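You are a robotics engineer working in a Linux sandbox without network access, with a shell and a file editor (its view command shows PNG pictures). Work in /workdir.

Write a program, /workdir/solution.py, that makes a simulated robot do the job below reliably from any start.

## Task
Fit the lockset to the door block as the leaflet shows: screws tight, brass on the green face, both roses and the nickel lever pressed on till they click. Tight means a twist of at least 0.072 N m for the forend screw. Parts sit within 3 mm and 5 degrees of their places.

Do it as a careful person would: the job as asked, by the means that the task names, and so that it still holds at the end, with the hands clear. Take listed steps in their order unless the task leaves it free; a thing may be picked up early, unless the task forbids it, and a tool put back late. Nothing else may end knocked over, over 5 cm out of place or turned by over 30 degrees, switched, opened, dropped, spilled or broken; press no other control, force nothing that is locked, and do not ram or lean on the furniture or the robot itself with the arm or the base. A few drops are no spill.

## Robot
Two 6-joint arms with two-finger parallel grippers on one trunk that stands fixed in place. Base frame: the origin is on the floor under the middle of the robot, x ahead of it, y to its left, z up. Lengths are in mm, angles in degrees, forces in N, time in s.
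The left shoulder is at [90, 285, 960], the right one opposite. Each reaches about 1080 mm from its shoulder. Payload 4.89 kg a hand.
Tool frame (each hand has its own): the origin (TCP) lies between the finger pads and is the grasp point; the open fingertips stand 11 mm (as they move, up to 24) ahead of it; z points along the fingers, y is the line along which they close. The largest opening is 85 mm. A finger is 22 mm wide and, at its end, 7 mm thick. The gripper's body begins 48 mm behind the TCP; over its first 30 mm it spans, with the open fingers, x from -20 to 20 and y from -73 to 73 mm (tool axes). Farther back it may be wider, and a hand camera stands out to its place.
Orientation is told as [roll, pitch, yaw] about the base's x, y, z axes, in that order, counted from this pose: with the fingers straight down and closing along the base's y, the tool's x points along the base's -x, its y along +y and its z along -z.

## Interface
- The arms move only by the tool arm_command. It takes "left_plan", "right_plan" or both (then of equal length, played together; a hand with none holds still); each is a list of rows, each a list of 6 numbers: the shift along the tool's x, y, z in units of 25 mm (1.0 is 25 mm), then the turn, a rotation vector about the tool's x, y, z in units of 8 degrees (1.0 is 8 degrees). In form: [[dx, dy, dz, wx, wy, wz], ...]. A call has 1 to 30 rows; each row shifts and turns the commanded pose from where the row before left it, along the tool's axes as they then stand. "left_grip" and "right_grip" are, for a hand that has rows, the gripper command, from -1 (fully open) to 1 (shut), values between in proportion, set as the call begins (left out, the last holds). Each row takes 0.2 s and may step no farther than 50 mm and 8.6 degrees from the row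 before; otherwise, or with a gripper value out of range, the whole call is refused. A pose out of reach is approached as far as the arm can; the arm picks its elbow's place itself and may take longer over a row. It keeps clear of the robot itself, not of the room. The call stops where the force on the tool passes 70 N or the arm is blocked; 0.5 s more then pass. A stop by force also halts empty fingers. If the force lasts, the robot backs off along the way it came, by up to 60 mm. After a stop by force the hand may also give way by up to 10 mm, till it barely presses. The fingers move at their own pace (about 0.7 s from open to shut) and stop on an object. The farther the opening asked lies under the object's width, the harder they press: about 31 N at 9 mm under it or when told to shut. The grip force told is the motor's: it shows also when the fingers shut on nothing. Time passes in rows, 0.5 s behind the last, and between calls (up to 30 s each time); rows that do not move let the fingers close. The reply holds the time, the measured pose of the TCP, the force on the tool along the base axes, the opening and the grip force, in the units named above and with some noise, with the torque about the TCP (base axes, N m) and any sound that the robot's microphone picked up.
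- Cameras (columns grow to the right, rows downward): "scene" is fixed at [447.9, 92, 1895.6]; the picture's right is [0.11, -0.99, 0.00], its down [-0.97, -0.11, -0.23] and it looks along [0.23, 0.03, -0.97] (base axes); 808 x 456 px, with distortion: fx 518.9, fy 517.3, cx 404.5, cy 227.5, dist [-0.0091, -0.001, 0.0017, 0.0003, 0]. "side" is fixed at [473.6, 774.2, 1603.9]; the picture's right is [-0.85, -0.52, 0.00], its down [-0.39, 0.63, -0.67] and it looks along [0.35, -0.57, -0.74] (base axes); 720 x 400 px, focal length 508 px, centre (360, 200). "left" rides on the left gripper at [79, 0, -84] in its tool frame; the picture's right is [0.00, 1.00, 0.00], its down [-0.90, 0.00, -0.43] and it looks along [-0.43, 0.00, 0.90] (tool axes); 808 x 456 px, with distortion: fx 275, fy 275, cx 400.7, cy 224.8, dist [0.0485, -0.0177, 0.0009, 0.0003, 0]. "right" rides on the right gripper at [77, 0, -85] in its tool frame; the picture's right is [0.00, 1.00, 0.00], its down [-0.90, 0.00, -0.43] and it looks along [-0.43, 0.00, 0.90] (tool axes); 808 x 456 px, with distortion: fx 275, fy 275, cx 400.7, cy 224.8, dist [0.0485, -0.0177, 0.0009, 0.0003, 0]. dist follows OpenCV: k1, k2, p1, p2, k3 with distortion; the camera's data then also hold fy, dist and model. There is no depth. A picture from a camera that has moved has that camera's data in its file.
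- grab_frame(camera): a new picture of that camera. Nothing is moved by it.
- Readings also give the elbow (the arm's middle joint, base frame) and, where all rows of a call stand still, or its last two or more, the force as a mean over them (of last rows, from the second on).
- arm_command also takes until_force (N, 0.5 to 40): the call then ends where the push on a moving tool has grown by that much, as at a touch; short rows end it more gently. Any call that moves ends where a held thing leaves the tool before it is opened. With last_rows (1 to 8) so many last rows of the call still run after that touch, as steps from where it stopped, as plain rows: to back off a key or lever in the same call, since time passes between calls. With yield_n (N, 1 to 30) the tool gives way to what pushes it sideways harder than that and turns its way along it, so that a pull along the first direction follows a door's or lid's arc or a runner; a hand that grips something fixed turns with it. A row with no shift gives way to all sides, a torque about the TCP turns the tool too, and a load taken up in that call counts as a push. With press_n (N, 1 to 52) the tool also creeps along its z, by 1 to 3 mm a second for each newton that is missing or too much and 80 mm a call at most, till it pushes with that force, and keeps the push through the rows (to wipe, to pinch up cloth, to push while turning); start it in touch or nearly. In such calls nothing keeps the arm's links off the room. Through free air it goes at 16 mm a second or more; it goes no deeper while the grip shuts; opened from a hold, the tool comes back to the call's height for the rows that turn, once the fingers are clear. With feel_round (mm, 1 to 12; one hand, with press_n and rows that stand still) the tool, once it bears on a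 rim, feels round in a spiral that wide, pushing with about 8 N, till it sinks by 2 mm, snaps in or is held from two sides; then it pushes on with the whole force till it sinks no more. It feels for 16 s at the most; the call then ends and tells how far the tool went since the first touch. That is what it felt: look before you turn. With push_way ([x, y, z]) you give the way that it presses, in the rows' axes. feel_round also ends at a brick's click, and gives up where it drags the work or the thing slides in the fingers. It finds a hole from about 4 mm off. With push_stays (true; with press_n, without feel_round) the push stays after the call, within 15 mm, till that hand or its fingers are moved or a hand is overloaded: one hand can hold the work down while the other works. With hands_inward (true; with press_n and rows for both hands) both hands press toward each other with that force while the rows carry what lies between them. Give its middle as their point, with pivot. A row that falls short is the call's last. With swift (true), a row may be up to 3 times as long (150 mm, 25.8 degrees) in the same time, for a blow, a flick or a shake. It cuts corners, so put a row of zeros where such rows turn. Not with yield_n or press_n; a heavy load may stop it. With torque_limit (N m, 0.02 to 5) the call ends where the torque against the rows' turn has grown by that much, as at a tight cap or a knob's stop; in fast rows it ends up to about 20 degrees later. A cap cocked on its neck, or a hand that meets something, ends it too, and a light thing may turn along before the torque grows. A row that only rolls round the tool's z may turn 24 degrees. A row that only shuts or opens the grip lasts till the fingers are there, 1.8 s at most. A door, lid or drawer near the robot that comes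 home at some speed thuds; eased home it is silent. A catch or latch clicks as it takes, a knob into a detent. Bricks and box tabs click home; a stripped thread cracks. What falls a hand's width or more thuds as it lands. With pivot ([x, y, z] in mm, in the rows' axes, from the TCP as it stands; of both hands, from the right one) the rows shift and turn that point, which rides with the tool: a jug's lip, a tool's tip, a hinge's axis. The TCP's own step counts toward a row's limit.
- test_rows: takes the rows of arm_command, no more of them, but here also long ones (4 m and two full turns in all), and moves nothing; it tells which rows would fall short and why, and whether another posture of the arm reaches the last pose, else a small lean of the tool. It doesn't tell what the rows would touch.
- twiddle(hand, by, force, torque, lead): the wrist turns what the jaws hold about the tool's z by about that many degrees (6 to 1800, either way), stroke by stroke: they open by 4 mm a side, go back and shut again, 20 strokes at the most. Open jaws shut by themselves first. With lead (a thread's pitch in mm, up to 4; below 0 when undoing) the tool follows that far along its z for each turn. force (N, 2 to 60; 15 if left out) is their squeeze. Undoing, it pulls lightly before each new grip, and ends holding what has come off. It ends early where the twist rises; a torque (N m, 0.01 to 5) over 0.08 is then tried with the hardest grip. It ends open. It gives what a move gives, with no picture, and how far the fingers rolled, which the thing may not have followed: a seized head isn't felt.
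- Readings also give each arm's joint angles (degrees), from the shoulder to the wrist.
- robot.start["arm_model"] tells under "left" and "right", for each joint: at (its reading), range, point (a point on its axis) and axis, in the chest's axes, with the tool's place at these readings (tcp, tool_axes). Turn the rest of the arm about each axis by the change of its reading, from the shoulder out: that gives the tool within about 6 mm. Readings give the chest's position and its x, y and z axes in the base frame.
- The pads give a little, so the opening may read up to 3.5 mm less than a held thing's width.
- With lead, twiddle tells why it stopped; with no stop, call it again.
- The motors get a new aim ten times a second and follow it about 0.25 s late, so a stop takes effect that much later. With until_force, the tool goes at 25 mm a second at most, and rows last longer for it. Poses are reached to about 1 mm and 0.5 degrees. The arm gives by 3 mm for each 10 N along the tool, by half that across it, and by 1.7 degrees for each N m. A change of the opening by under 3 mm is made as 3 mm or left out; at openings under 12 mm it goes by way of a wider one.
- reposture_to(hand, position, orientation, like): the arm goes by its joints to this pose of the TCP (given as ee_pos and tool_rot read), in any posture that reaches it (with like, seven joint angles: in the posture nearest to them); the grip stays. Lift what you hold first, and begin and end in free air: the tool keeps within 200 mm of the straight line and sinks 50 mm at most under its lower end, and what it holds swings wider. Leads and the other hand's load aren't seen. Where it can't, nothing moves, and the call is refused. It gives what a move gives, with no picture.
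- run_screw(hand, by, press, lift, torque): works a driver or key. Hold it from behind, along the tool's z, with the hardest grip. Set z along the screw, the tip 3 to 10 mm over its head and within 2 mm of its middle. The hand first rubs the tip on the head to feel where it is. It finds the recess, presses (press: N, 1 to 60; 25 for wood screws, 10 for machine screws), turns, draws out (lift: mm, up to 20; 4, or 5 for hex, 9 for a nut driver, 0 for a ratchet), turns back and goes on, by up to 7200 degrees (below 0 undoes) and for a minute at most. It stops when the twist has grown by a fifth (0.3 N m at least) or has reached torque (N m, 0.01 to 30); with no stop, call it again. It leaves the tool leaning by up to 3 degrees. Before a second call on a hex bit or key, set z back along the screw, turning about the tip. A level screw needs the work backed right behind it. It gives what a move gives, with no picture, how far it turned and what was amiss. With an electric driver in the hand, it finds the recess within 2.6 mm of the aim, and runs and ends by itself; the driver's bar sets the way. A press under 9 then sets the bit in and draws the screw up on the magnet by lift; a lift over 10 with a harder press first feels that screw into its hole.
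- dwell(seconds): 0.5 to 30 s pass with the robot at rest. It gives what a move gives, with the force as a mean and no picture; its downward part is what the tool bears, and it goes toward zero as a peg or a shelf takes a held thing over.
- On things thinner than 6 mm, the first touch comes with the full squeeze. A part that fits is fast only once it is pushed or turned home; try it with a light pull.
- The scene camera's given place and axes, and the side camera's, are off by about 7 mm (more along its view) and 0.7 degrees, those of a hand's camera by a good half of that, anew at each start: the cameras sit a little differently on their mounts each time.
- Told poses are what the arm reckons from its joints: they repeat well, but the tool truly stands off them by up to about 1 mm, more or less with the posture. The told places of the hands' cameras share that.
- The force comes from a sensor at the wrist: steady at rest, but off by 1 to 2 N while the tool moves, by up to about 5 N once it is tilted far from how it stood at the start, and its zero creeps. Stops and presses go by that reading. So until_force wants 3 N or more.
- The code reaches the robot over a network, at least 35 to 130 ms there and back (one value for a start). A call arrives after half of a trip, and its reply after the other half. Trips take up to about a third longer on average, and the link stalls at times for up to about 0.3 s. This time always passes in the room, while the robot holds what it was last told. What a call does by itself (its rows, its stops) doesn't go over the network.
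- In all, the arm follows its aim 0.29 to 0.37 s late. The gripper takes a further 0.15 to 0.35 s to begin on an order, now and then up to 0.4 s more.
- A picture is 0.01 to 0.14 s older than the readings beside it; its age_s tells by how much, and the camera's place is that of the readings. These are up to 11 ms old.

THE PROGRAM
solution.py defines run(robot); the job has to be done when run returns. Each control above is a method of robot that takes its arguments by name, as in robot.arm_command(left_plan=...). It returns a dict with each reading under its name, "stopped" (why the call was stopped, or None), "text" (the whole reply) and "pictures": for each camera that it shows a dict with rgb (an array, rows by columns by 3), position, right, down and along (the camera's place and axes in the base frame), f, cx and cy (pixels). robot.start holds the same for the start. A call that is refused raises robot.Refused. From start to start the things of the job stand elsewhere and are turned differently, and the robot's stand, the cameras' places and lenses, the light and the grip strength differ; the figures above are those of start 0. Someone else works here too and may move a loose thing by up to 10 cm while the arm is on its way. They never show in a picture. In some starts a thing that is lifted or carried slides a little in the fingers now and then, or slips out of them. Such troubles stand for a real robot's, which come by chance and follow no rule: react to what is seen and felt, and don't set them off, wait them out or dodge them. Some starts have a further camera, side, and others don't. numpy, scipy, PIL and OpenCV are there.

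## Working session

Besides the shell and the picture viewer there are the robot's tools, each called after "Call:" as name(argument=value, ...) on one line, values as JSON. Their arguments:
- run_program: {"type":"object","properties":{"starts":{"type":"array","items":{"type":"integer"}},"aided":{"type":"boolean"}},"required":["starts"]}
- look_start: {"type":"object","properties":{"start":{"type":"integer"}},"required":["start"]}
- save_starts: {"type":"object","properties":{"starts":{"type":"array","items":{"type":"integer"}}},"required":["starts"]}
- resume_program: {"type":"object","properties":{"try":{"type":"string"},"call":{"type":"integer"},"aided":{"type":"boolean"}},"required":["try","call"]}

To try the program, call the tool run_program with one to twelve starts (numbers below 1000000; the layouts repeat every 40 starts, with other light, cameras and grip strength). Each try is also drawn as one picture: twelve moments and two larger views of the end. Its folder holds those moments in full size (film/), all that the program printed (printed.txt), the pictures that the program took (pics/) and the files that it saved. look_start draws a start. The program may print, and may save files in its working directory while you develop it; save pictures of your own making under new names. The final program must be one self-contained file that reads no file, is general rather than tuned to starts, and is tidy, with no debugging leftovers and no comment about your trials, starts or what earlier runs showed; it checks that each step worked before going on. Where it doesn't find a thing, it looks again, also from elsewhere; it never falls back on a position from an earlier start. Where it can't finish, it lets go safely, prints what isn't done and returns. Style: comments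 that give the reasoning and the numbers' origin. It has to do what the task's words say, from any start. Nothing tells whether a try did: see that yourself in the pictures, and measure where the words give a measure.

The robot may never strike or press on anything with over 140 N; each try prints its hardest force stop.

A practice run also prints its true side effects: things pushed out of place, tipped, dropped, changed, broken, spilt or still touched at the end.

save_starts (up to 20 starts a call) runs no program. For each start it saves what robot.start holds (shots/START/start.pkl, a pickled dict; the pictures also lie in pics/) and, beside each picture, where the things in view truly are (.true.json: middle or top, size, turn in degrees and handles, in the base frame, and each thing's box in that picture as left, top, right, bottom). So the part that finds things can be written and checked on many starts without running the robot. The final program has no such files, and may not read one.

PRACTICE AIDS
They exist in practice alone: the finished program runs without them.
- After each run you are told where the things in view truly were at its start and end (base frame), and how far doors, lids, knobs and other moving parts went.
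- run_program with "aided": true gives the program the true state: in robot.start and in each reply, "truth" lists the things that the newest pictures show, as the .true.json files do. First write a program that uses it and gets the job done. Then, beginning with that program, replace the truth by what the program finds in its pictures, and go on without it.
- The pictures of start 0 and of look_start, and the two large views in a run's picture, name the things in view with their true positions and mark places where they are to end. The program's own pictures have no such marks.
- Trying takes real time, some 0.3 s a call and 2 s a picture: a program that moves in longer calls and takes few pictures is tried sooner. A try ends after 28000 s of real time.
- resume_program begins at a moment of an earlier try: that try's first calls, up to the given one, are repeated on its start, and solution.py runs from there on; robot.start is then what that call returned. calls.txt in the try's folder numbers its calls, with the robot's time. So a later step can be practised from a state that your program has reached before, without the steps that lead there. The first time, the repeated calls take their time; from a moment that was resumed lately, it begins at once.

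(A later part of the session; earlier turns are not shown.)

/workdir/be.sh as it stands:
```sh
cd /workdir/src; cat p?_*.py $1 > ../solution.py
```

Call:
run_program(starts=[200,201,202,203,204,205,206,207,208,209])

```text
start 200: the program ran to its end; ended at 1817 s after 867 calls; force stops 0; side effects: none; picture: runs/091_start200/film.png
truly, at the start (base frame, mm): mortise lock middle [842.0, 338.0, 780.0], turned -79.0 degrees; brass lever middle [664.0, 379.0, 729.0], turned 12.0 degrees; thumbturn cylinder middle [620.0, 72.0, 757.0], turned 157.0 degrees; forend screw middle [749.0, -122.0, 723.0], turned -146.0 degrees; forend screw middle [746.0, 236.0, 723.0], turned 109.0 degrees; brass rose middle [661.0, 219.0, 725.0], turned -175.0 degrees; nickel rose middle [882.0, 12.0, 725.0], turned 80.0 degrees; nickel lever middle [690.0, -228.0, 729.0], turned -52.0 degrees
truly, at the end (base frame, mm): mortise lock middle [770.0, 130.0, 869.0], turned -90.0 degrees; brass lever middle [800.0, 147.0, 797.0], turned -97.0 degrees; thumbturn cylinder middle [743.0, 117.0, 842.0], turned -90.0 degrees; forend screw middle [838.0, 130.0, 892.0], turned -168.0 degrees; forend screw middle [702.0, 130.0, 892.0], turned 124.0 degrees; brass rose middle [800.0, 157.0, 843.0], turned 0.0 degrees; nickel rose middle [800.0, 103.0, 843.0], turned 0.0 degrees; nickel lever middle [800.0, 69.0, 797.0], turned -3.0 degrees
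truly, parts that move: way bar (green end pushed in: it drives in; red: o slides from -5 (shut) to 5 (open) mm: 5 at the start, 5 to 5 on the way, 5 at the end; electric cross screwdriver shaft turns from 0 (shut) to 360 (open) degrees: -0 at the start, -0 to -0 on the way, -0 at the end
The lockset is fitted.

start 201: the program ran to its end; ended at 1962 s after 841 calls; force stops 0; side effects: none; picture: runs/091_start201/film.png
truly, at the start (base frame, mm): mortise lock middle [855.0, 77.0, 780.0], turned -82.0 degrees; brass lever middle [650.0, 178.0, 729.0], turned 5.0 degrees; thumbturn cylinder middle [753.0, -203.0, 757.0], turned -39.0 degrees; forend screw middle [789.0, -388.0, 723.0], turned -135.0 degrees; forend screw middle [729.0, -18.0, 723.0], turned -159.0 degrees; brass rose middle [929.0, -69.0, 725.0], turned 1.0 degrees; nickel rose middle [589.0, -145.0, 725.0], turned -114.0 degrees; nickel lever middle [690.0, -525.0, 729.0], turned -116.0 degrees; drilled block middle [680.0, -300.0, 729.0], turned -90.0 degrees; slotted block middle [855.0, 77.0, 742.0], turned -82.0 degrees
truly, at the end (base frame, mm): mortise lock middle [770.0, -120.0, 869.0], turned -90.0 degrees; brass lever middle [650.0, 178.0, 729.0], turned 5.0 degrees; thumbturn cylinder middle [743.0, -133.0, 842.0], turned -90.0 degrees; forend screw middle [702.0, -120.0, 892.0], turned -151.0 degrees; brass rose middle [944.0, -119.0, 725.0], turned 2.0 degrees; nickel rose middle [800.0, -147.0, 843.0], turned -180.0 degrees; nickel lever middle [690.0, -525.0, 729.0], turned -116.0 degrees
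truly, parts that move: way bar (green end pushed in: it drives in; red: o slides from -5 (shut) to 5 (open) mm: 5 at the start, 5 to 5 on the way, 5 at the end; electric cross screwdriver shaft turns from 0 (shut) to 360 (open) degrees: -0 at the start, -0 to -0 on the way, -0 at the end
Trouble: no hand can get at the brass rose.
Trouble: no hand can get at the brass rose.
Trouble: no hand can get at the brass rose.
Trouble: no hand can get at the brass rose.
Trouble: no hand can get at the brass rose.
Trouble: no hand can get at the brass rose.
Trouble: no hand can get at the brass rose.
Trouble: no hand can get at the brass rose.
Trouble: no hand can get at the brass rose.
Trouble: no hand can get at the brass rose.
Trouble: no hand can get at the brass rose.
Trouble: no hand can get at the brass rose.
Not done: brass rose, brass lever, nickel lever.

start 202: the program ran to its end; ended at 1955 s after 878 calls; force stops 0; side effects: none; picture: runs/091_start202/film.png
truly, at the start (base frame, mm): mortise lock middle [861.0, 215.0, 780.0], turned -92.0 degrees; brass lever middle [705.0, 365.0, 729.0], turned 0.0 degrees; thumbturn cylinder middle [756.0, -111.0, 757.0], turned -23.0 degrees; forend screw middle [650.0, 191.0, 723.0], turned 75.0 degrees; forend screw middle [683.0, 184.0, 723.0], turned 150.0 degrees; brass rose middle [930.0, 421.0, 725.0], turned -124.0 degrees; nickel rose middle [617.0, 23.0, 725.0], turned -92.0 degrees; nickel lever middle [672.0, -291.0, 729.0], turned -80.0 degrees; electric cross screwdriver middle [844.0, -244.0, 879.0], turned -103.0 degrees; cross screwdriver middle [826.0, -326.0, 821.0], turned -103.0 degrees; way bar (green end pushed in: it drives in; red: o middle [840.0, -243.0, 828.0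], slid to 5.0 (shut -5.0, open 5.0); drilled block middle [680.0, -100.0, 729.0], turned -90.0 degrees
truly, at the end (base frame, mm): mortise lock middle [770.0, 80.0, 869.0], turned -90.0 degrees; brass lever middle [800.0, 97.0, 797.0], turned -78.0 degrees; thumbturn cylinder middle [743.0, 67.0, 842.0], turned 90.0 degrees; forend screw middle [838.0, 80.0, 892.0], turned -130.0 degrees; forend screw middle [702.0, 80.0, 892.0], turned 112.0 degrees; brass rose middle [800.0, 107.0, 843.0], turned -180.0 degrees; nickel rose middle [800.0, 53.0, 843.0], turned 180.0 degrees; nickel lever middle [799.0, 19.0, 797.0], turned -179.0 degrees
truly, parts that move: way bar (green end pushed in: it drives in; red: o slides from -5 (shut) to 5 (open) mm: 5 at the start, 5 to 5 on the way, 5 at the end; electric cross screwdriver shaft turns from 0 (shut) to 360 (open) degrees: -0 at the start, -0 to -0 on the way, -0 at the end
Trouble: the brass rose has slipped out of the left hand.
The lockset is fitted.

start 203: the program ran to its end; ended at 1866 s after 894 calls; force stops 0; side effects: none; picture: runs/091_start203/film.png
truly, at the start (base frame, mm): mortise lock middle [798.0, 259.0, 780.0], turned -79.0 degrees; brass lever middle [632.0, 318.0, 729.0], turned -9.0 degrees; thumbturn cylinder middle [764.0, -264.0, 757.0], turned -57.0 degrees; forend screw middle [770.0, -77.0, 723.0], turned -139.0 degrees; forend screw middle [883.0, -86.0, 723.0], turned -48.0 degrees; brass rose middle [804.0, 383.0, 725.0], turned 177.0 degrees; nickel rose middle [817.0, 119.0, 725.0], turned -117.0 degrees; nickel lever middle [580.0, -350.0, 729.0], turned -105.0 degrees; drilled block middle [630.0, -150.0, 729.0], turned -90.0 degrees
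truly, at the end (base frame, mm): mortise lock middle [720.0, 30.0, 869.0], turned -90.0 degrees; brass lever middle [750.0, 47.0, 797.0], turned -90.0 degrees; thumbturn cylinder middle [693.0, 17.0, 842.0], turned 90.0 degrees; forend screw middle [652.0, 30.0, 892.0], turned 135.0 degrees; forend screw middle [788.0, 30.0, 892.0], turned -151.0 degrees; brass rose middle [750.0, 57.0, 843.0], turned 0.0 degrees; nickel rose middle [750.0, 3.0, 843.0], turned 0.0 degrees; nickel lever middle [750.0, -31.0, 797.0], turned -63.0 degrees
truly, parts that move: way bar (green end pushed in: it drives in; red: o slides from -5 (shut) to 5 (open) mm: 5 at the start, 5 to 5 on the way, 5 at the end; electric cross screwdriver shaft turns from 0 (shut) to 360 (open) degrees: -0 at the start, -0 to -0 on the way, -0 at the end
Trouble: the near forend screw is not so held that it can be put home.
The lockset is fitted.

start 204: the program ran to its end; ended at 1984 s after 898 calls; force stops 0; side effects: none; picture: runs/091_start204/film.png
truly, at the start (base frame, mm): mortise lock middle [866.0, 225.0, 780.0], turned -91.0 degrees; brass lever middle [731.0, 344.0, 729.0], turned 1.0 degrees; thumbturn cylinder middle [769.0, -13.0, 757.0], turned -140.0 degrees; forend screw middle [621.0, 19.0, 723.0], turned -110.0 degrees; forend screw middle [678.0, 180.0, 723.0], turned -161.0 degrees; brass rose middle [889.0, 355.0, 725.0], turned -175.0 degrees; nickel rose middle [601.0, -161.0, 725.0], turned 112.0 degrees; nickel lever middle [771.0, -196.0, 729.0], turned -113.0 degrees; slotted block middle [866.0, 225.0, 742.0], turned -91.0 degrees
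truly, at the end (base frame, mm): mortise lock middle [770.0, 80.0, 869.0], turned -90.0 degrees; brass lever middle [800.0, 97.0, 797.0], turned -87.0 degrees; thumbturn cylinder middle [743.0, 67.0, 842.0], turned -90.0 degrees; forend screw middle [838.0, 80.0, 892.0], turned -129.0 degrees; forend screw middle [702.0, 80.0, 892.0], turned 124.0 degrees; brass rose middle [800.0, 107.0, 843.0], turned -180.0 degrees; nickel rose middle [800.0, 53.0, 843.0], turned 0.0 degrees; nickel lever middle [800.0, 19.0, 797.0], turned -172.0 degrees
truly, parts that move: way bar (green end pushed in: it drives in; red: o slides from -5 (shut) to 5 (open) mm: 5 at the start, 5 to 5 on the way, 5 at the end; electric cross screwdriver shaft turns from 0 (shut) to 360 (open) degrees: -0 at the start, -0 to -0 on the way, -0 at the end
Trouble: the right hand got no proper hold of the far forend screw.
The lockset is fitted.

start 205: the program ran to its end; ended at 1800 s after 835 calls; force stops 0; side effects: none; picture: runs/091_start205/film.png
truly, at the start (base frame, mm): mortise lock middle [826.0, 236.0, 780.0], turned -95.0 degrees; brass lever middle [653.0, 345.0, 729.0], turned -2.0 degrees; thumbturn cylinder middle [563.0, -198.0, 757.0], turned -32.0 degrees; forend screw middle [591.0, 120.0, 723.0], turned 139.0 degrees; forend screw middle [741.0, -100.0, 723.0], turned -100.0 degrees; brass rose middle [729.0, 151.0, 725.0], turned -165.0 degrees; nickel rose middle [873.0, 132.0, 725.0], turned 98.0 degrees; nickel lever middle [634.0, -309.0, 729.0], turned -83.0 degrees; slotted block middle [826.0, 236.0, 742.0], turned -95.0 degrees
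truly, at the end (base frame, mm): mortise lock middle [720.0, 30.0, 869.0], turned -90.0 degrees; brass lever middle [750.0, 47.0, 797.0], turned -96.0 degrees; thumbturn cylinder middle [693.0, 17.0, 842.0], turned 90.0 degrees; forend screw middle [788.0, 30.0, 892.0], turned 109.0 degrees; forend screw middle [652.0, 30.0, 892.0], turned 180.0 degrees; brass rose middle [750.0, 57.0, 843.0], turned 180.0 degrees; nickel rose middle [750.0, 3.0, 843.0], turned 180.0 degrees; nickel lever middle [749.0, -31.0, 797.0], turned -4.0 degrees
truly, parts that move: way bar (green end pushed in: it drives in; red: o slides from -5 (shut) to 5 (open) mm: 5 at the start, 5 to 5 on the way, 5 at the end; electric cross screwdriver shaft turns from 0 (shut) to 360 (open) degrees: -0 at the start, -0 to -0 on the way, -0 at the end
The lockset is fitted.

start 206: the program ran to its end; ended at 2221 s after 992 calls; force stops 0; side effects: none; picture: runs/091_start206/film.png
truly, at the start (base frame, mm): mortise lock middle [868.0, 177.0, 780.0], turned -94.0 degrees; brass lever middle [718.0, 323.0, 729.0], turned 8.0 degrees; thumbturn cylinder middle [617.0, -44.0, 757.0], turned -143.0 degrees; forend screw middle [624.0, -131.0, 723.0], turned 171.0 degrees; forend screw middle [592.0, -189.0, 723.0], turned 162.0 degrees; brass rose middle [697.0, 190.0, 725.0], turned -75.0 degrees; nickel rose middle [793.0, -148.0, 725.0], turned 167.0 degrees; nickel lever middle [795.0, -359.0, 729.0], turned -78.0 degrees; drilled block middle [680.0, -150.0, 729.0], turned -90.0 degrees; electric cross screwdriver middle [1002.0, -163.0, 879.0], turned -81.0 degrees
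truly, at the end (base frame, mm): mortise lock middle [770.0, 30.0, 869.0], turned -90.0 degrees; brass lever middle [800.0, 46.0, 797.0], turned -103.0 degrees; thumbturn cylinder middle [743.0, 17.0, 842.0], turned -90.0 degrees; forend screw middle [838.0, 30.0, 892.0], turned -160.0 degrees; forend screw middle [702.0, 30.0, 892.0], turned -9.0 degrees; brass rose middle [800.0, 57.0, 843.0], turned 0.0 degrees; nickel rose middle [800.0, 3.0, 843.0], turned -180.0 degrees; nickel lever middle [792.0, -362.0, 729.0], turned 170.0 degrees
truly, parts that move: way bar (green end pushed in: it drives in; red: o slides from -5 (shut) to 5 (open) mm: 5 at the start, 5 to 5 on the way, 5 at the end; electric cross screwdriver shaft turns from 0 (shut) to 360 (open) degrees: -0 at the start, -0 to -0 on the way, -0 at the end
Trouble: the nickel lever has slipped out of the right hand.
Trouble: the left hand got no proper hold of the nickel lever.
Trouble: the left hand got no proper hold of the nickel lever.
Trouble: the left hand got no proper hold of the nickel lever.
Trouble: the left hand got no proper hold of the nickel lever.
Trouble: the left hand got no proper hold of the nickel lever.
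Trouble: the left hand got no proper hold of the nickel lever.
Trouble: the left hand got no proper hold of the nickel lever.
Trouble: the left hand got no proper hold of the nickel lever.
Trouble: the left hand got no proper hold of the nickel lever.
Trouble: the left hand got no proper hold of the nickel lever.
Trouble: the nickel lever has slipped out of the right hand.
Not done: nickel lever.

start 207: the program ran to its end; ended at 1916 s after 854 calls; force stops 0; side effects: none; picture: runs/091_start207/film.png
truly, at the start (base frame, mm): mortise lock middle [863.0, 147.0, 780.0], turned -97.0 degrees; brass lever middle [668.0, 289.0, 729.0], turned 11.0 degrees; thumbturn cylinder middle [808.0, -204.0, 757.0], turned -43.0 degrees; forend screw middle [922.0, 41.0, 723.0], turned 150.0 degrees; forend screw middle [669.0, 132.0, 723.0], turned 179.0 degrees; brass rose middle [857.0, 389.0, 725.0], turned -144.0 degrees; nickel rose middle [605.0, -138.0, 725.0], turned -179.0 degrees; nickel lever middle [659.0, -354.0, 729.0], turned -83.0 degrees; slotted block middle [863.0, 147.0, 742.0], turned -97.0 degrees
truly, at the end (base frame, mm): mortise lock middle [770.0, 30.0, 869.0], turned -90.0 degrees; brass lever middle [800.0, 47.0, 797.0], turned -88.0 degrees; thumbturn cylinder middle [743.0, 17.0, 842.0], turned 90.0 degrees; forend screw middle [838.0, 30.0, 892.0], turned 98.0 degrees; forend screw middle [702.0, 30.0, 892.0], turned 57.0 degrees; brass rose middle [800.0, 57.0, 843.0], turned -180.0 degrees; nickel rose middle [800.0, 3.0, 843.0], turned -180.0 degrees; nickel lever middle [800.0, -31.0, 797.0], turned -167.0 degrees
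truly, parts that move: way bar (green end pushed in: it drives in; red: o slides from -5 (shut) to 5 (open) mm: 5 at the start, 5 to 5 on the way, 5 at the end; electric cross screwdriver shaft turns from 0 (shut) to 360 (open) degrees: -0 at the start, -0 to -0 on the way, -0 at the end
The lockset is fitted.

start 208: the program ran to its end; ended at 2103 s after 961 calls; force stops 0; side effects: none; picture: runs/091_start208/film.png
truly, at the start (base frame, mm): mortise lock middle [917.0, 208.0, 780.0], turned -105.0 degrees; brass lever middle [726.0, 224.0, 729.0], turned -30.0 degrees; thumbturn cylinder middle [782.0, -110.0, 757.0], turned -6.0 degrees; forend screw middle [983.0, -86.0, 723.0], turned -53.0 degrees; forend screw middle [771.0, -282.0, 723.0], turned -149.0 degrees; brass rose middle [784.0, 414.0, 725.0], turned 147.0 degrees; nickel rose middle [637.0, -73.0, 725.0], turned -145.0 degrees; nickel lever middle [760.0, -370.0, 729.0], turned -77.0 degrees; electric cross screwdriver middle [863.0, -278.0, 879.0], turned -94.0 degrees
truly, at the end (base frame, mm): mortise lock middle [820.0, 30.0, 869.0], turned -90.0 degrees; brass lever middle [850.0, 47.0, 797.0], turned -102.0 degrees; thumbturn cylinder middle [793.0, 17.0, 842.0], turned 90.0 degrees; forend screw middle [888.0, 30.0, 892.0], turned -130.0 degrees; forend screw middle [752.0, 30.0, 892.0], turned -130.0 degrees; brass rose middle [850.0, 57.0, 843.0], turned 180.0 degrees; nickel rose middle [850.0, 3.0, 843.0], turned -180.0 degrees; nickel lever middle [850.0, -31.0, 797.0], turned -2.0 degrees
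truly, parts that move: way bar (green end pushed in: it drives in; red: o slides from -5 (shut) to 5 (open) mm: 5 at the start, 5 to 5 on the way, 5 at the end; electric cross screwdriver shaft turns from 0 (shut) to 360 (open) degrees: -0 at the start, -0 to -0 on the way, -0 at the end
The lockset is fitted.

start 209: the program ran to its end; ended at 1858 s after 846 calls; force stops 0; side effects: none; picture: runs/091_start209/film.png
truly, at the start (base frame, mm): mortise lock middle [845.0, 317.0, 780.0], turned -58.0 degrees; brass lever middle [664.0, 328.0, 729.0], turned 10.0 degrees; thumbturn cylinder middle [631.0, -20.0, 757.0], turned 82.0 degrees; forend screw middle [852.0, 229.0, 723.0], turned 16.0 degrees; forend screw middle [889.0, -99.0, 723.0], turned -78.0 degrees; brass rose middle [681.0, 530.0, 725.0], turned -155.0 degrees; nickel rose middle [864.0, -38.0, 725.0], turned -107.0 degrees; nickel lever middle [663.0, -315.0, 729.0], turned -119.0 degrees; drilled block middle [650.0, -107.0, 729.0], turned -95.0 degrees; electric cross screwdriver middle [904.0, -231.0, 879.0], turned -95.0 degrees
truly, at the end (base frame, mm): mortise lock middle [770.0, 80.0, 869.0], turned -90.0 degrees; brass lever middle [800.0, 97.0, 797.0], turned -107.0 degrees; thumbturn cylinder middle [743.0, 67.0, 842.0], turned 90.0 degrees; forend screw middle [838.0, 80.0, 892.0], turned 89.0 degrees; forend screw middle [702.0, 80.0, 892.0], turned -132.0 degrees; brass rose middle [800.0, 107.0, 843.0], turned 0.0 degrees; nickel rose middle [800.0, 53.0, 843.0], turned 180.0 degrees; nickel lever middle [801.0, 19.0, 797.0], turned -1.0 degrees
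truly, parts that move: way bar (green end pushed in: it drives in; red: o slides from -5 (shut) to 5 (open) mm: 5 at the start, 5 to 5 on the way, 5 at the end; electric cross screwdriver shaft turns from 0 (shut) to 360 (open) degrees: -0 at the start, -0 to -0 on the way, -0 at the end
Trouble: the near forend screw is not so held that it can be put home.
The lockset is fitted.
```

View /workdir/runs/091_start201/film.png

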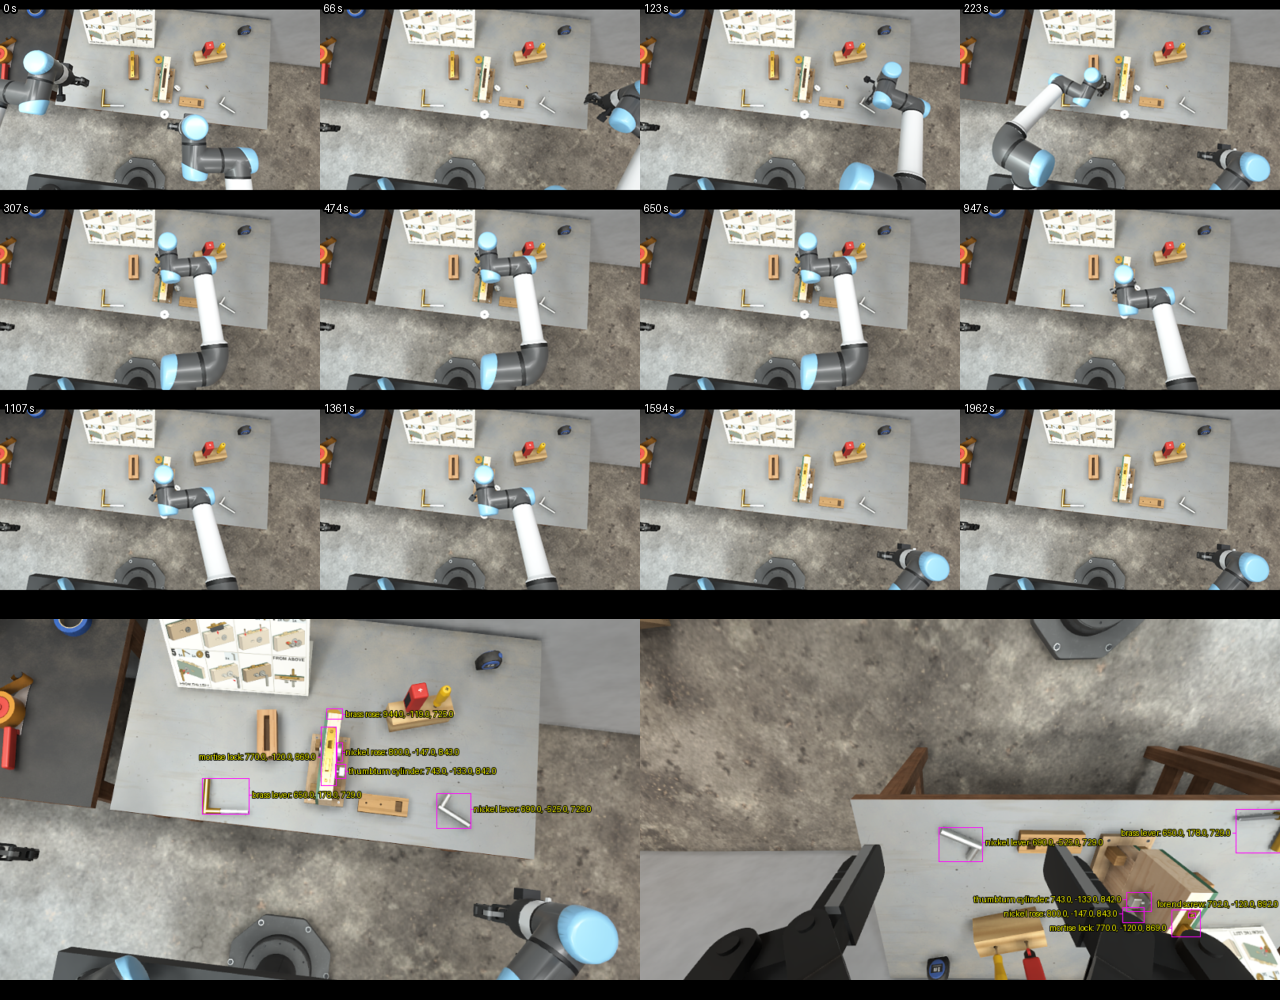

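View /workdir/runs/091_start206/film.png

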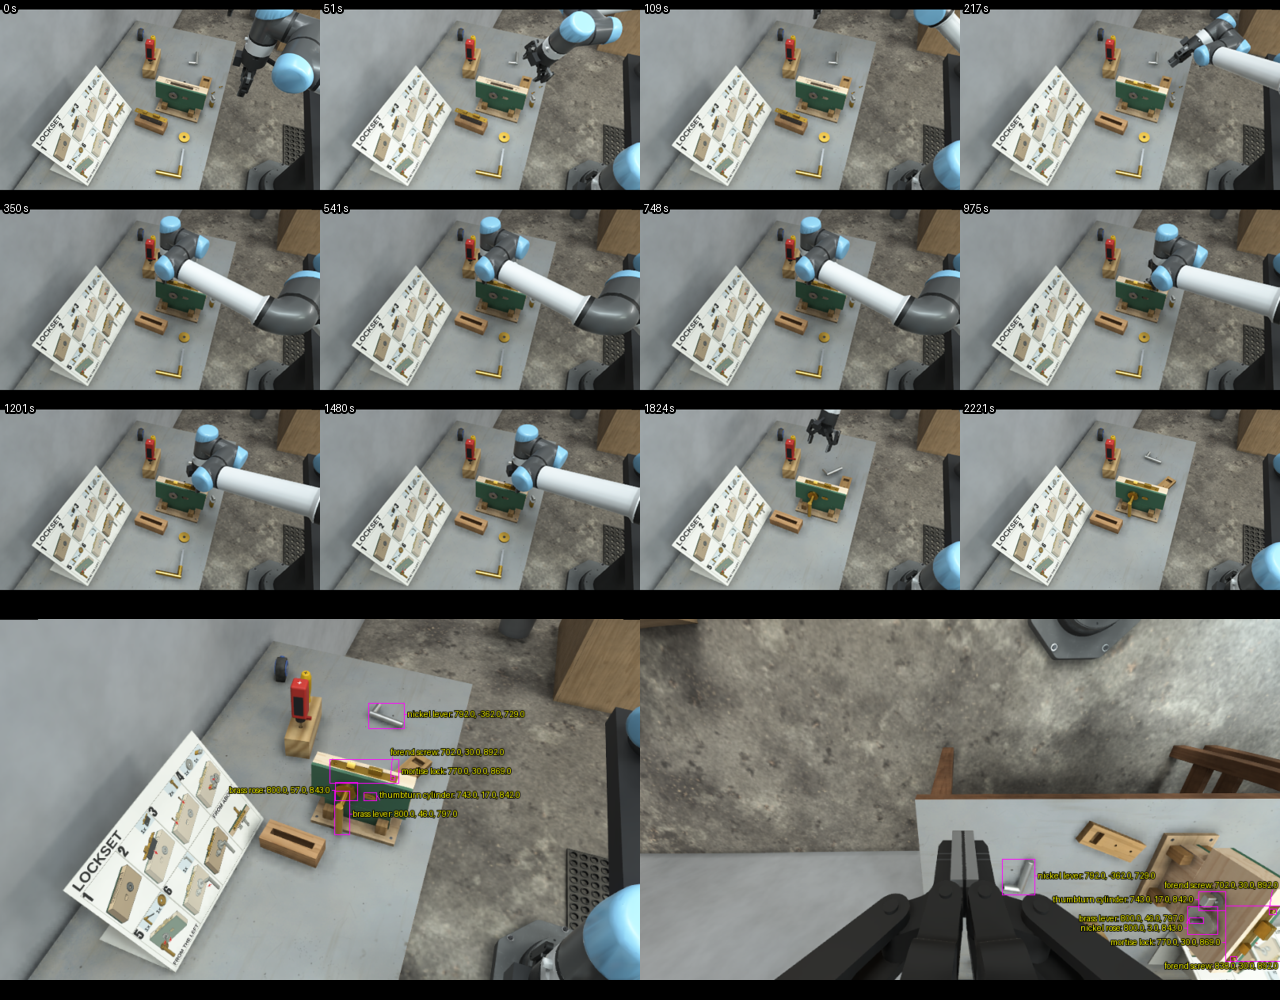

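```bash
cd /workdir; cat src/p5_plan.py
```

```text
# ---------------------------------------------------------------------------
# Choosing hands and grasps.  A pose's "ease" is the smaller of the degrees left
# to a joint's end and a like figure for the gap to the nearest obstacle.
# ---------------------------------------------------------------------------

EASY = 22.0       # more ease than this is no better
NO_WAY = -99.0
BACK = 40.0       # how far behind a grasp the straight approach begins
AHEAD = 10.0      # how far before its stroke a part is brought to the door
OVER_TABLE = box((-130, 180), (-560, 560), (-DOOR_HEIGHT, 170))   # in the door's axes
PARKED = {hand: frame((430, side * 520, 1090), -Z, -X) for hand, side in zip(HANDS, (1, -1))}


def yawed(degrees):
    return Rotation.from_rotvec(np.outer(degrees, Z), degrees=True)


def gaps(shape, poses, solids):
    """How far a shape keeps from these solids at each of these poses."""
    balls = shape.balls[::1 + len(shape.balls) // 60]
    return (Solids(solids).distance(carry(poses, balls[:, :3])) - balls[:, 3]).min(-1)


class Cell(Arms):
    """The arms among the things on the table."""

    def __init__(self, robot):
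        super().__init__(robot)
        self.parts, self.furniture = make_parts(), make_furniture()
        self.door = None
        self.backing = None       # the hand that is pressing on something, and must stay
        self.unknown = 275.0      # how high the things stand that have not been found yet
        self.trails = {hand: self.joints(hand)[None] for hand in HANDS}   # the postures that each arm has come through
        self.rng = np.random.default_rng(1)

    def call(self, control, **arguments):
        """Any call may show that a hand has lost what it held: its fingers have then closed further."""
        reply = super().call(control, **arguments)
        told = "left the tool" in str(reply["stopped"])
        for hand in HANDS:
            part = self.held(hand)
            if part and self.opening(hand) < max(told * (part.grasp.width - 4), 1.5):
                part.lose(self.where(part))
                raise Trouble(f"the {part.name} has slipped out of the {hand} hand")
        return reply

    def held(self, hand):
        return next((part for part in self.parts + self.furniture if part.hand == hand), None)

    def busy(self, hand):
        return hand == self.backing or self.held(hand) is not None

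    def where(self, part):
        return self.tool(part.hand) @ inv(part.grasp.pose) if part.hand else part.pose

    def things(self, but=None):
        """The solids of the door and of all that is known to be on the table or in a hand."""
        solids = [] if but is DOOR else DOOR.at(self.door @ shift(0, 0, -1))  # the forend lies sunk in it
        for part in self.parts + self.furniture:
            if part is not but and self.where(part) is not None and not (but is DOOR and part.fitted):
                solids += part.shape.at(self.where(part))
        return solids

    def solids(self, but=None, nor=None):
        """Everything that stands still.  What is not fast to the door counts 1.5 mm larger all round."""
        solids = list(FIXED)
        if self.unknown:
            solids.append(box((450, 1600), (-1200, 1200), (TABLE, TABLE + self.unknown)))
        if self.door is not None:
            solids += DOOR.at(self.door) + [s.at(self.door) for s in WALL]
        for part in self.parts + self.furniture:
            if part is not nor and part.pose is not None:
                solids += [s.grown(0 if part.fitted else 1.5) for s in part.shape.at(part.pose) if part is not but]
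                solids += DRIVERS.at(part.pose) * (part.shape is TOOL_BLOCK)
        return solids

    def riding(self, hand, opening=None):
        """The balls of a hand and of what it holds, in the tool's axes."""
        balls, part = hand_balls(self.opening(hand) if opening is None else opening), self.held(hand)
        if part:
            own = part.shape.balls
            balls = np.r_[balls, np.c_[carry(inv(part.grasp.pose), own[:, :3]), own[:, 3]]]
        return balls

    def bulk(self, hand):
        """The balls of a whole arm as it stands, in the base frame."""
        centres, radii = arm_balls(hand, self.joints(hand), self.riding(hand))
        return np.c_[centres[0], radii]

    def move(self, hand, tool, opening=None, yielding=False):
        """Take a hand to a pose by a free way; the other one yields if it can and must."""
        goal, other = joints_for(hand, tool), OTHER[hand]
        if leeway(goal) < -2:
            raise NoWay(f"a pose is out of the {hand} arm's reach")
        if opening is not None and opening < self.opening(hand) - 10:
            self.grip(hand, opening)   # before it sets out, so that it can go where wider fingers would not
        balls = self.riding(hand)
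        if opening is not None:
            balls = np.r_[balls, hand_balls(opening)[:FINGER_BALLS + 12]]
        while True:
            space = Space(hand, balls, self.solids(), self.bulk(other))
            # A part is carried low, and over where it could be picked up again, wherever there is such a way.
            limits = [OVER_TABLE.at(self.door), None] if self.held(hand) else [None]
            paths = (space.route(self.joints(hand), goal, self.trails[hand], self.rng, over)
                     for over in limits if space.clearance(goal)[0] > -7)
            path = next((path for path in paths if path is not None), None)
            if path is not None:
                break
            if yielding or self.busy(other) or self.parked(other):
                raise NoWay(f"there is no free way for the {hand} hand")
            self.move(other, PARKED[other], yielding=True)
        self.trails[hand] = np.r_[self.trails[hand][-12:], path[1:]]
        stopped = self.follow(hand, path, opening)
        if stopped:
            kind = NoWay if stopped == "out of reach" else Trouble
            raise kind(f"the {hand} hand was stopped on its way: {stopped}")

    def parked(self, hand):
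        return apart(self.tool(hand), PARKED[hand])[0] < 30

    def park(self, hand):
        """Take a hand out of the way, if it is free to go."""
        if not self.parked(hand) and not self.busy(hand):
            self.move(hand, PARKED[hand])

    def ease(self, hand, ways, opening, solids, other=None):
        """The ease of each of many ways; a way is a row of tool poses that are passed in turn."""
        joints = joints_for(hand, ways)
        ease = np.minimum(leeway(joints).min(1), EASY)
        ease[np.nan_to_num(np.abs(np.diff(joints, axis=1))).max((1, 2), initial=0) > 40] = NO_WAY
        space = Space(hand, hand_balls(opening), solids, other) if ease.max() > 0 else None
        for k in range(ways.shape[1]):
            left = np.flatnonzero(ease > 0)
            if len(left):
                gap = space.clearance(joints[left, k], grasping=True)
                ease[left] = np.minimum(ease[left], 6 + 2 * gap)
        return np.where(ease > 0, ease, NO_WAY)

    def pick_ease(self, hand, grasp, poses, solids):
        """The ease of taking a part in this grasp from each of these poses."""
        tools = poses @ grasp.pose
        ways = np.stack([tools @ shift(0, 0, -BACK), tools @ shift(0, 0, -BACK / 2), tools,
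                         shift(0, 0, grasp.lift) @ tools], 1)
        return self.ease(hand, ways, grasp.opening, solids)

    def homes(self, part):
        """The poses at which a part is equally at home; a screw may go in turned any way, as a rose may."""
        return self.door @ part.home @ (ROSE if part.shape is SCREW else part.shape).twins

    def fit_ease(self, hand, part, grasp, solids):
        """The ease of putting a held part home, for each of its twin poses there."""
        homes = self.homes(part)
        tools = [homes @ shift(0, 0, out) @ grasp.pose for out in np.linspace(part.stroke + AHEAD, part.short + 3, 3)]
        ways = np.stack(tools + [tools[-1] @ shift(0, 0, -BACK)], 1)
        return self.ease(hand, ways, grasp.opening, solids)

    def meeting(self, part, hands, grasps, solids):
        """The best pose at which a part may pass from a giver to a taker, with its ease.

        It is sought low over the table, well inside its edge and well within reach, in case the part should fall.
        """
        places = np.random.default_rng(1).uniform((-150, -450, -120), (150, 450, 170), (4000, 3))
        poses = self.door @ poses_at(places, Rotation.random(len(places), random_state=1)) @ shift(-part.shape.middle)
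        far = cdist(carry(self.door, places)[:, :2], ARM_BASE[:2] * [[1, 1], [1, -1]]).min(1)
        risk = 0.03 * (places[:, 2] + 120) + 0.06 * (np.maximum(-70 - places[:, 0], 0) + np.maximum(far - 860, 0))
        risk += 10 * (places[:, 1] * part.home[1, 2] < 0)   # from the other face, it would have to go over the door
        ways = [np.stack([poses @ g.pose, poses @ g.pose @ shift(0, 0, -BACK)], 1) for g in grasps]
        ease = np.minimum(np.min([leeway(joints_for(hand, way)).min(1) for hand, way in zip(hands, ways)], 0), EASY)
        best = [k for k in np.argsort(risk - ease)[:100] if ease[k] > 0]
        if not best:
            return NO_WAY, None
        ease = np.min([self.ease(hand, way[best], g.opening, solids) for hand, way, g in zip(hands, ways, grasps)], 0)
        ease[gaps(part.shape, poses[best], solids) < 30] = NO_WAY
        for k, its_ease in sorted(zip(best, ease), key=lambda pair: risk[pair[0]] - pair[1])[:8]:
            bulks = [arm_balls(hand, joints_for(hand, way[k]), hand_balls(g.opening))
                     for hand, way, g in zip(hands, ways, grasps)]
            links = len(LINK_RADII)
            between = min((cdist(a[0][0, :links], b[0][back]) - a[1][:links, None] - b[1]).min()
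                          for a, b in (bulks, bulks[::-1]) for back in (0, 1))
            if its_ease > 0 and between > 8:
                return its_ease - risk[k] / 2, poses[k]
        return NO_WAY, None

    @staticmethod
    @functools.cache
    def agree(a, b):
        """Whether two hands can hold a part in these grasps at once, and come and go."""
        for me, it in ((a, b), (b, a)):
            still, moving = hand_balls(it.width), hand_balls(me.opening)
            for back in (0, BACK / 2, BACK):
                between = cdist(carry(me.pose @ shift(0, 0, -back), moving[:, :3]), carry(it.pose, still[:, :3]))
                if (between - moving[:, 3:] - still[:, 3]).min() < 3:
                    return False
        return True

    def picks(self, part, grasps, pose, solids):
        """For each hand and grasp that can take a part lying at pose: the ease, and the best twin of that pose."""
        on_its_head = part.shape is SCREW and pose[2, 2] < -0.9   # it is then alike from all round, as a rose is
        picks, poses = {}, pose @ (ROSE if on_its_head else part.shape).twins
        for hand, grasp in itertools.product(HANDS, grasps):
            ease = self.pick_ease(hand, grasp, poses, solids)
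            if ease.max() > 0:
                picks[hand, grasp] = ease.max(), poses[ease.argmax()]
        return picks

    def chain(self, part, pose=None):
        """The best row of (hand, grasp, pose) steps that ends in a grasp fit to put the part home.

        The first step takes it from where it lies, or would lie at pose, or else tells how
        it is held; each further one is a handover.  Returns the chain's worth, and the chain.
        """
        solids, grasps = self.solids(but=part), list(part.grasps)
        if part.hand and pose is None:
            first = {(part.hand, part.grasp): (EASY, self.where(part))}
            grasps.append(part.grasp)
        else:
            first = self.picks(part, grasps, part.pose if pose is None else pose, solids)
        last = {(hand, grasp): self.fit_ease(hand, part, grasp, solids).max()
                for hand in part.fitters for grasp in grasps if grasp.fits}
        last = {step: ease for step, ease in last.items() if ease > 0}

        # Each handover is a chance to drop the part, and costs about half of all the ease there is.
        chains = [((a,), min(first[a][0], last[a])) for a in first if a in last]
        if max([ease for _, ease in chains], default=0) < EASY / 2 and part.shape is not SCREW:
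            for a, c in itertools.product(first, last):
                ease = min(first[a][0], last[c])
                if c[1] is part.grasp:
                    continue
                if a[0] != c[0]:
                    chains += [((a, c), ease)] * self.agree(a[1], c[1])
                else:
                    chains += [((a, (OTHER[a[0]], b), c), ease) for b in part.grasps
                               if self.agree(a[1], b) and self.agree(b, c[1])]

        def worth(steps, ease):
            return ease - 10 * (len(steps) - 1) - sum(grasp.cost for _, grasp in steps)

        best, met = (-math.inf, None), {}
        for steps, ease in sorted(chains, key=lambda chain: -worth(*chain)):
            if worth(steps, ease) <= best[0] + 2 or (len(met) > 25 and best[1]) or len(met) > 150:
                break
            poses = [first[steps[0]][1]]
            for a, b in zip(steps, steps[1:]):
                if ease > 0 and (a, b) not in met:
                    met[a, b] = self.meeting(part, (a[0], b[0]), (a[1], b[1]), solids)
                if ease > 0:
                    ease = min(ease, met[a, b][0])
                    poses.append(met[a, b][1])
            if ease > 0 and worth(steps, ease) > best[0]:
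                best = worth(steps, ease), [(*step, pose) for step, pose in zip(steps, poses)]
        return best

    def places(self, part):
        """Free poses on the table at which a held part can be laid down, the easiest and nearest first."""
        count, solids = 1500, self.solids(but=part)
        spots = self.rng.uniform((-130, -420, -DOOR_HEIGHT), (150, 420, -DOOR_HEIGHT), (count, 3))
        poses = (self.door @ poses_at(spots, yawed(self.rng.uniform(0, 360, count)))
                 @ self.rng.choice(part.rests, count) @ self.rng.choice(part.shape.twins, count))
        room = gaps(part.shape, poses, self.things(but=part))
        poses, room = poses[room > 30], room[room > 30]
        # It may hang askew, so that the fingers meet the table first; it is then let go a little above it.
        for above in (6, 12, 20):
            ease = self.pick_ease(part.hand, part.grasp, shift(0, 0, above) @ poses, solids)
            if ease.max() > 0:
                break
        far = np.linalg.norm((poses - self.where(part))[:, :2, 3], axis=1)
        return [poses[k] for k in np.argsort(far / 40 - ease - np.minimum(room, 100) / 10) if ease[k] > 0]

    def presses(self, part, hand):
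        """The easiest way for a hand to press a fitted part toward the door with its fingertips.

        Returns the ease, the tool's pose as it touches, and the fingers' opening.
        """
        if part.shape is ROSE:
            height, opening, rolls = ROSE_HEIGHT, 22, np.arange(0, 360, 15)   # on both sides of the hole
        elif part.shape is LOCK:
            height, opening, rolls = 0, 0, (0, 180)                           # between the bolts
        else:
            height, opening = 27 if part.shape is CYLINDER else 55.4, 0       # on the knob, or across the handle
            rolls = 0, 20, 40, 140, 160, 180, 200, 220, 320, 340
        grasps = [pinch((0, 0, height), turn(Z, roll)[:3, 1], -Z, tilt, 0, opening)
                  for roll in rolls for tilt in (-70, -58, -45, -30, -15, 0, 15, 30, 45, 58, 70)]
        touches = self.door @ part.home @ np.array([grasp.pose for grasp in grasps])
        ways = np.stack([shift(part.pose[:3, 2] * out) @ touches for out in (2, 20, 38)], 1)
        other = self.bulk(OTHER[hand]) if self.busy(OTHER[hand]) else None
        ease = self.ease(hand, ways, opening, self.solids(but=part), other)
        best = (ease - [2 * grasp.cost for grasp in grasps]).argmax()
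        return ease[best], touches[best], opening

    def shove(self, part, goals, cost):
        """The best way to slide a thing over the table to one of these poses: hand, tool pose and goal."""
        solids, things = self.solids(but=part), self.things(but=part)
        # It need not keep farther from the others than it is now.
        least = min(gaps(part.shape, part.pose[None], things)[0] - 1.5, 6)
        free = [k for k in np.argsort(cost)[:600]
                if gaps(part.shape, line(part.pose, goals[k], 5), things).min() > least]
        free = free[:15] + free[15::1 + len(free) // 50]
        best, tracks = (-math.inf, None), np.array([line(part.pose, goals[k], 8) for k in free])
        for hand, grasp, twin in itertools.product(HANDS, part.grasps, part.shape.twins) if free else ():
            ease = self.pick_ease(hand, grasp, (part.pose @ twin)[None], solids)[0]
            if ease > 0:
                ease = np.minimum(ease, np.minimum(self.pick_ease(hand, grasp, goals[free] @ twin, solids),
                                                   self.ease(hand, tracks @ twin @ grasp.pose, grasp.width, solids)))
                worth = np.where(ease > 0, np.minimum(ease, 14) - grasp.cost - cost[free], -np.inf)
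                if worth.max() > best[0]:
                    best = worth.max(), (hand, grasp, twin, goals[free[worth.argmax()]])
        if best[1] is None:
            raise NoWay(f"the {part.name} cannot be slid")
        return best[1]

    def room_for(self, part, block):
        """Poses to which a block could be slid so that a hand gets at a part, and how far off each is."""
        picks = self.picks(part, part.grasps + part.nips, part.pose, self.solids(but=part, nor=block))
        own = Solids(block.shape.solids + DRIVERS.solids * (block.shape is TOOL_BLOCK))
        goals, cost = self.near(block.pose, 120, 800)
        free = np.zeros(len(goals), bool)
        for hand, grasp in sorted(picks, key=lambda pick: pick[1].cost - min(picks[pick][0], 14))[:30]:
            tools = picks[hand, grasp][1] @ grasp.pose @ np.array([np.eye(4), shift(0, 0, -BACK)])
            centres, radii = arm_balls(hand, joints_for(hand, tools), hand_balls(grasp.opening))
            free |= (own.distance(carry(inv(goals), np.concatenate(centres))) > np.tile(radii, 2) + 6).all(1)
        return goals[free], cost[free]

    def sweep(self, part):
        """The solids that a part passes through on its way home."""
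        return [s for out in np.arange(0, part.stroke + AHEAD + 8, 8)
                for s in part.shape.at(self.door @ part.home @ shift(0, 0, out))]

    def near(self, pose, most, count):
        """Many poses on the table round this one, and how far off each is: a degree counts as a millimetre."""
        steps = yawed(self.rng.uniform(0, 360, count)).apply(np.outer(self.rng.uniform(0, most, count), X))
        yaws = self.rng.uniform(-20, 20, count) * self.rng.uniform(0, 1, count)
        poses = shift(pose[:3, 3]) @ poses_at(steps, yawed(yaws)) @ shift(-pose[:3, 3]) @ pose
        return poses, np.linalg.norm(steps, axis=1) + np.abs(yaws)
```

```bash
cd /workdir && ls runs/091_start206 runs/091_start206/pics | head -30; ls runs/091_start206/pics | wc -l; tail -5 runs/091_start206/calls.txt | cut -c1-300; sh be.sh dev.py
```

```text
runs/091_start206:
calls.txt
film
film.png
pics
printed.txt
solution.py

runs/091_start206/pics:
000_left.json
000_left.png
000_right.json
000_right.png
000_scene.json
000_scene.png
000_side.json
000_side.png
002_left.json
002_left.png
005_right.json
005_right.png
009_left.json
009_left.png
013_left.json
013_left.png
016_left.json
016_left.png
019_left.json
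019_left.png
024_right.json
246
988 2205.4 s arm_command
989 2209.6 s arm_command
990 2215.4 s arm_command
991 2215.6 s grab_frame
992 2221.2 s arm_command
```

Call:
run_program(starts=[201,206], aided=true)

```text
start 201: the program ran to its end; ended at 1795 s after 844 calls; force stops 1, the hardest at 70 N; side effects: none; picture: runs/092_start201/film.png
truly, at the start (base frame, mm): mortise lock middle [855.0, 77.0, 780.0], turned -82.0 degrees; brass lever middle [650.0, 178.0, 729.0], turned 5.0 degrees; thumbturn cylinder middle [753.0, -203.0, 757.0], turned -39.0 degrees; forend screw middle [789.0, -388.0, 723.0], turned -135.0 degrees; forend screw middle [729.0, -18.0, 723.0], turned -159.0 degrees; brass rose middle [929.0, -69.0, 725.0], turned 1.0 degrees; nickel rose middle [589.0, -145.0, 725.0], turned -114.0 degrees; nickel lever middle [690.0, -525.0, 729.0], turned -116.0 degrees; drilled block middle [680.0, -300.0, 729.0], turned -90.0 degrees; slotted block middle [855.0, 77.0, 742.0], turned -82.0 degrees
truly, at the end (base frame, mm): mortise lock middle [770.0, -120.0, 869.0], turned -90.0 degrees; brass lever middle [800.0, -103.0, 797.0], turned -96.0 degrees; thumbturn cylinder middle [743.0, -133.0, 842.0], turned -90.0 degrees; forend screw middle [702.0, -120.0, 892.0], turned -154.0 degrees; brass rose middle [800.0, -93.0, 843.0], turned -180.0 degrees; nickel rose middle [800.0, -147.0, 843.0], turned -180.0 degrees; nickel lever middle [800.0, -181.0, 797.0], turned -3.0 degrees
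truly, parts that move: way bar (green end pushed in: it drives in; red: o slides from -5 (shut) to 5 (open) mm: 5 at the start, 5 to 5 on the way, 5 at the end; electric cross screwdriver shaft turns from 0 (shut) to 360 (open) degrees: -0 at the start, -0 to -0 on the way, -0 at the end
LEFT [] time 1794.9 calls 843 pics 75 cpu 61
OFF [] grip 30.6 MB 330

start 206: the program ran to its end; ended at 1951 s after 888 calls; force stops 0; side effects: none; picture: runs/092_start206/film.png
truly, at the start (base frame, mm): mortise lock middle [868.0, 177.0, 780.0], turned -94.0 degrees; brass lever middle [718.0, 323.0, 729.0], turned 8.0 degrees; thumbturn cylinder middle [617.0, -44.0, 757.0], turned -143.0 degrees; forend screw middle [624.0, -131.0, 723.0], turned 171.0 degrees; forend screw middle [592.0, -189.0, 723.0], turned 162.0 degrees; brass rose middle [697.0, 190.0, 725.0], turned -75.0 degrees; nickel rose middle [793.0, -148.0, 725.0], turned 167.0 degrees; nickel lever middle [795.0, -359.0, 729.0], turned -78.0 degrees; drilled block middle [680.0, -150.0, 729.0], turned -90.0 degrees; electric cross screwdriver middle [1002.0, -163.0, 879.0], turned -81.0 degrees
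truly, at the end (base frame, mm): mortise lock middle [770.0, 30.0, 869.0], turned -90.0 degrees; brass lever middle [800.0, 47.0, 797.0], turned -77.0 degrees; thumbturn cylinder middle [743.0, 17.0, 842.0], turned -90.0 degrees; forend screw middle [702.0, 30.0, 892.0], turned 48.0 degrees; forend screw middle [838.0, 30.0, 892.0], turned -162.0 degrees; brass rose middle [800.0, 57.0, 843.0], turned 0.0 degrees; nickel rose middle [800.0, 3.0, 843.0], turned -180.0 degrees; nickel lever middle [799.0, -31.0, 797.0], turned -178.0 degrees
truly, parts that move: way bar (green end pushed in: it drives in; red: o slides from -5 (shut) to 5 (open) mm: 5 at the start, 5 to 5 on the way, 5 at the end; electric cross screwdriver shaft turns from 0 (shut) to 360 (open) degrees: -0 at the start, -0 to -0 on the way, -0 at the end
LEFT [] time 1951.2 calls 887 pics 87 cpu 72
OFF [] grip 29.7 MB 336
```

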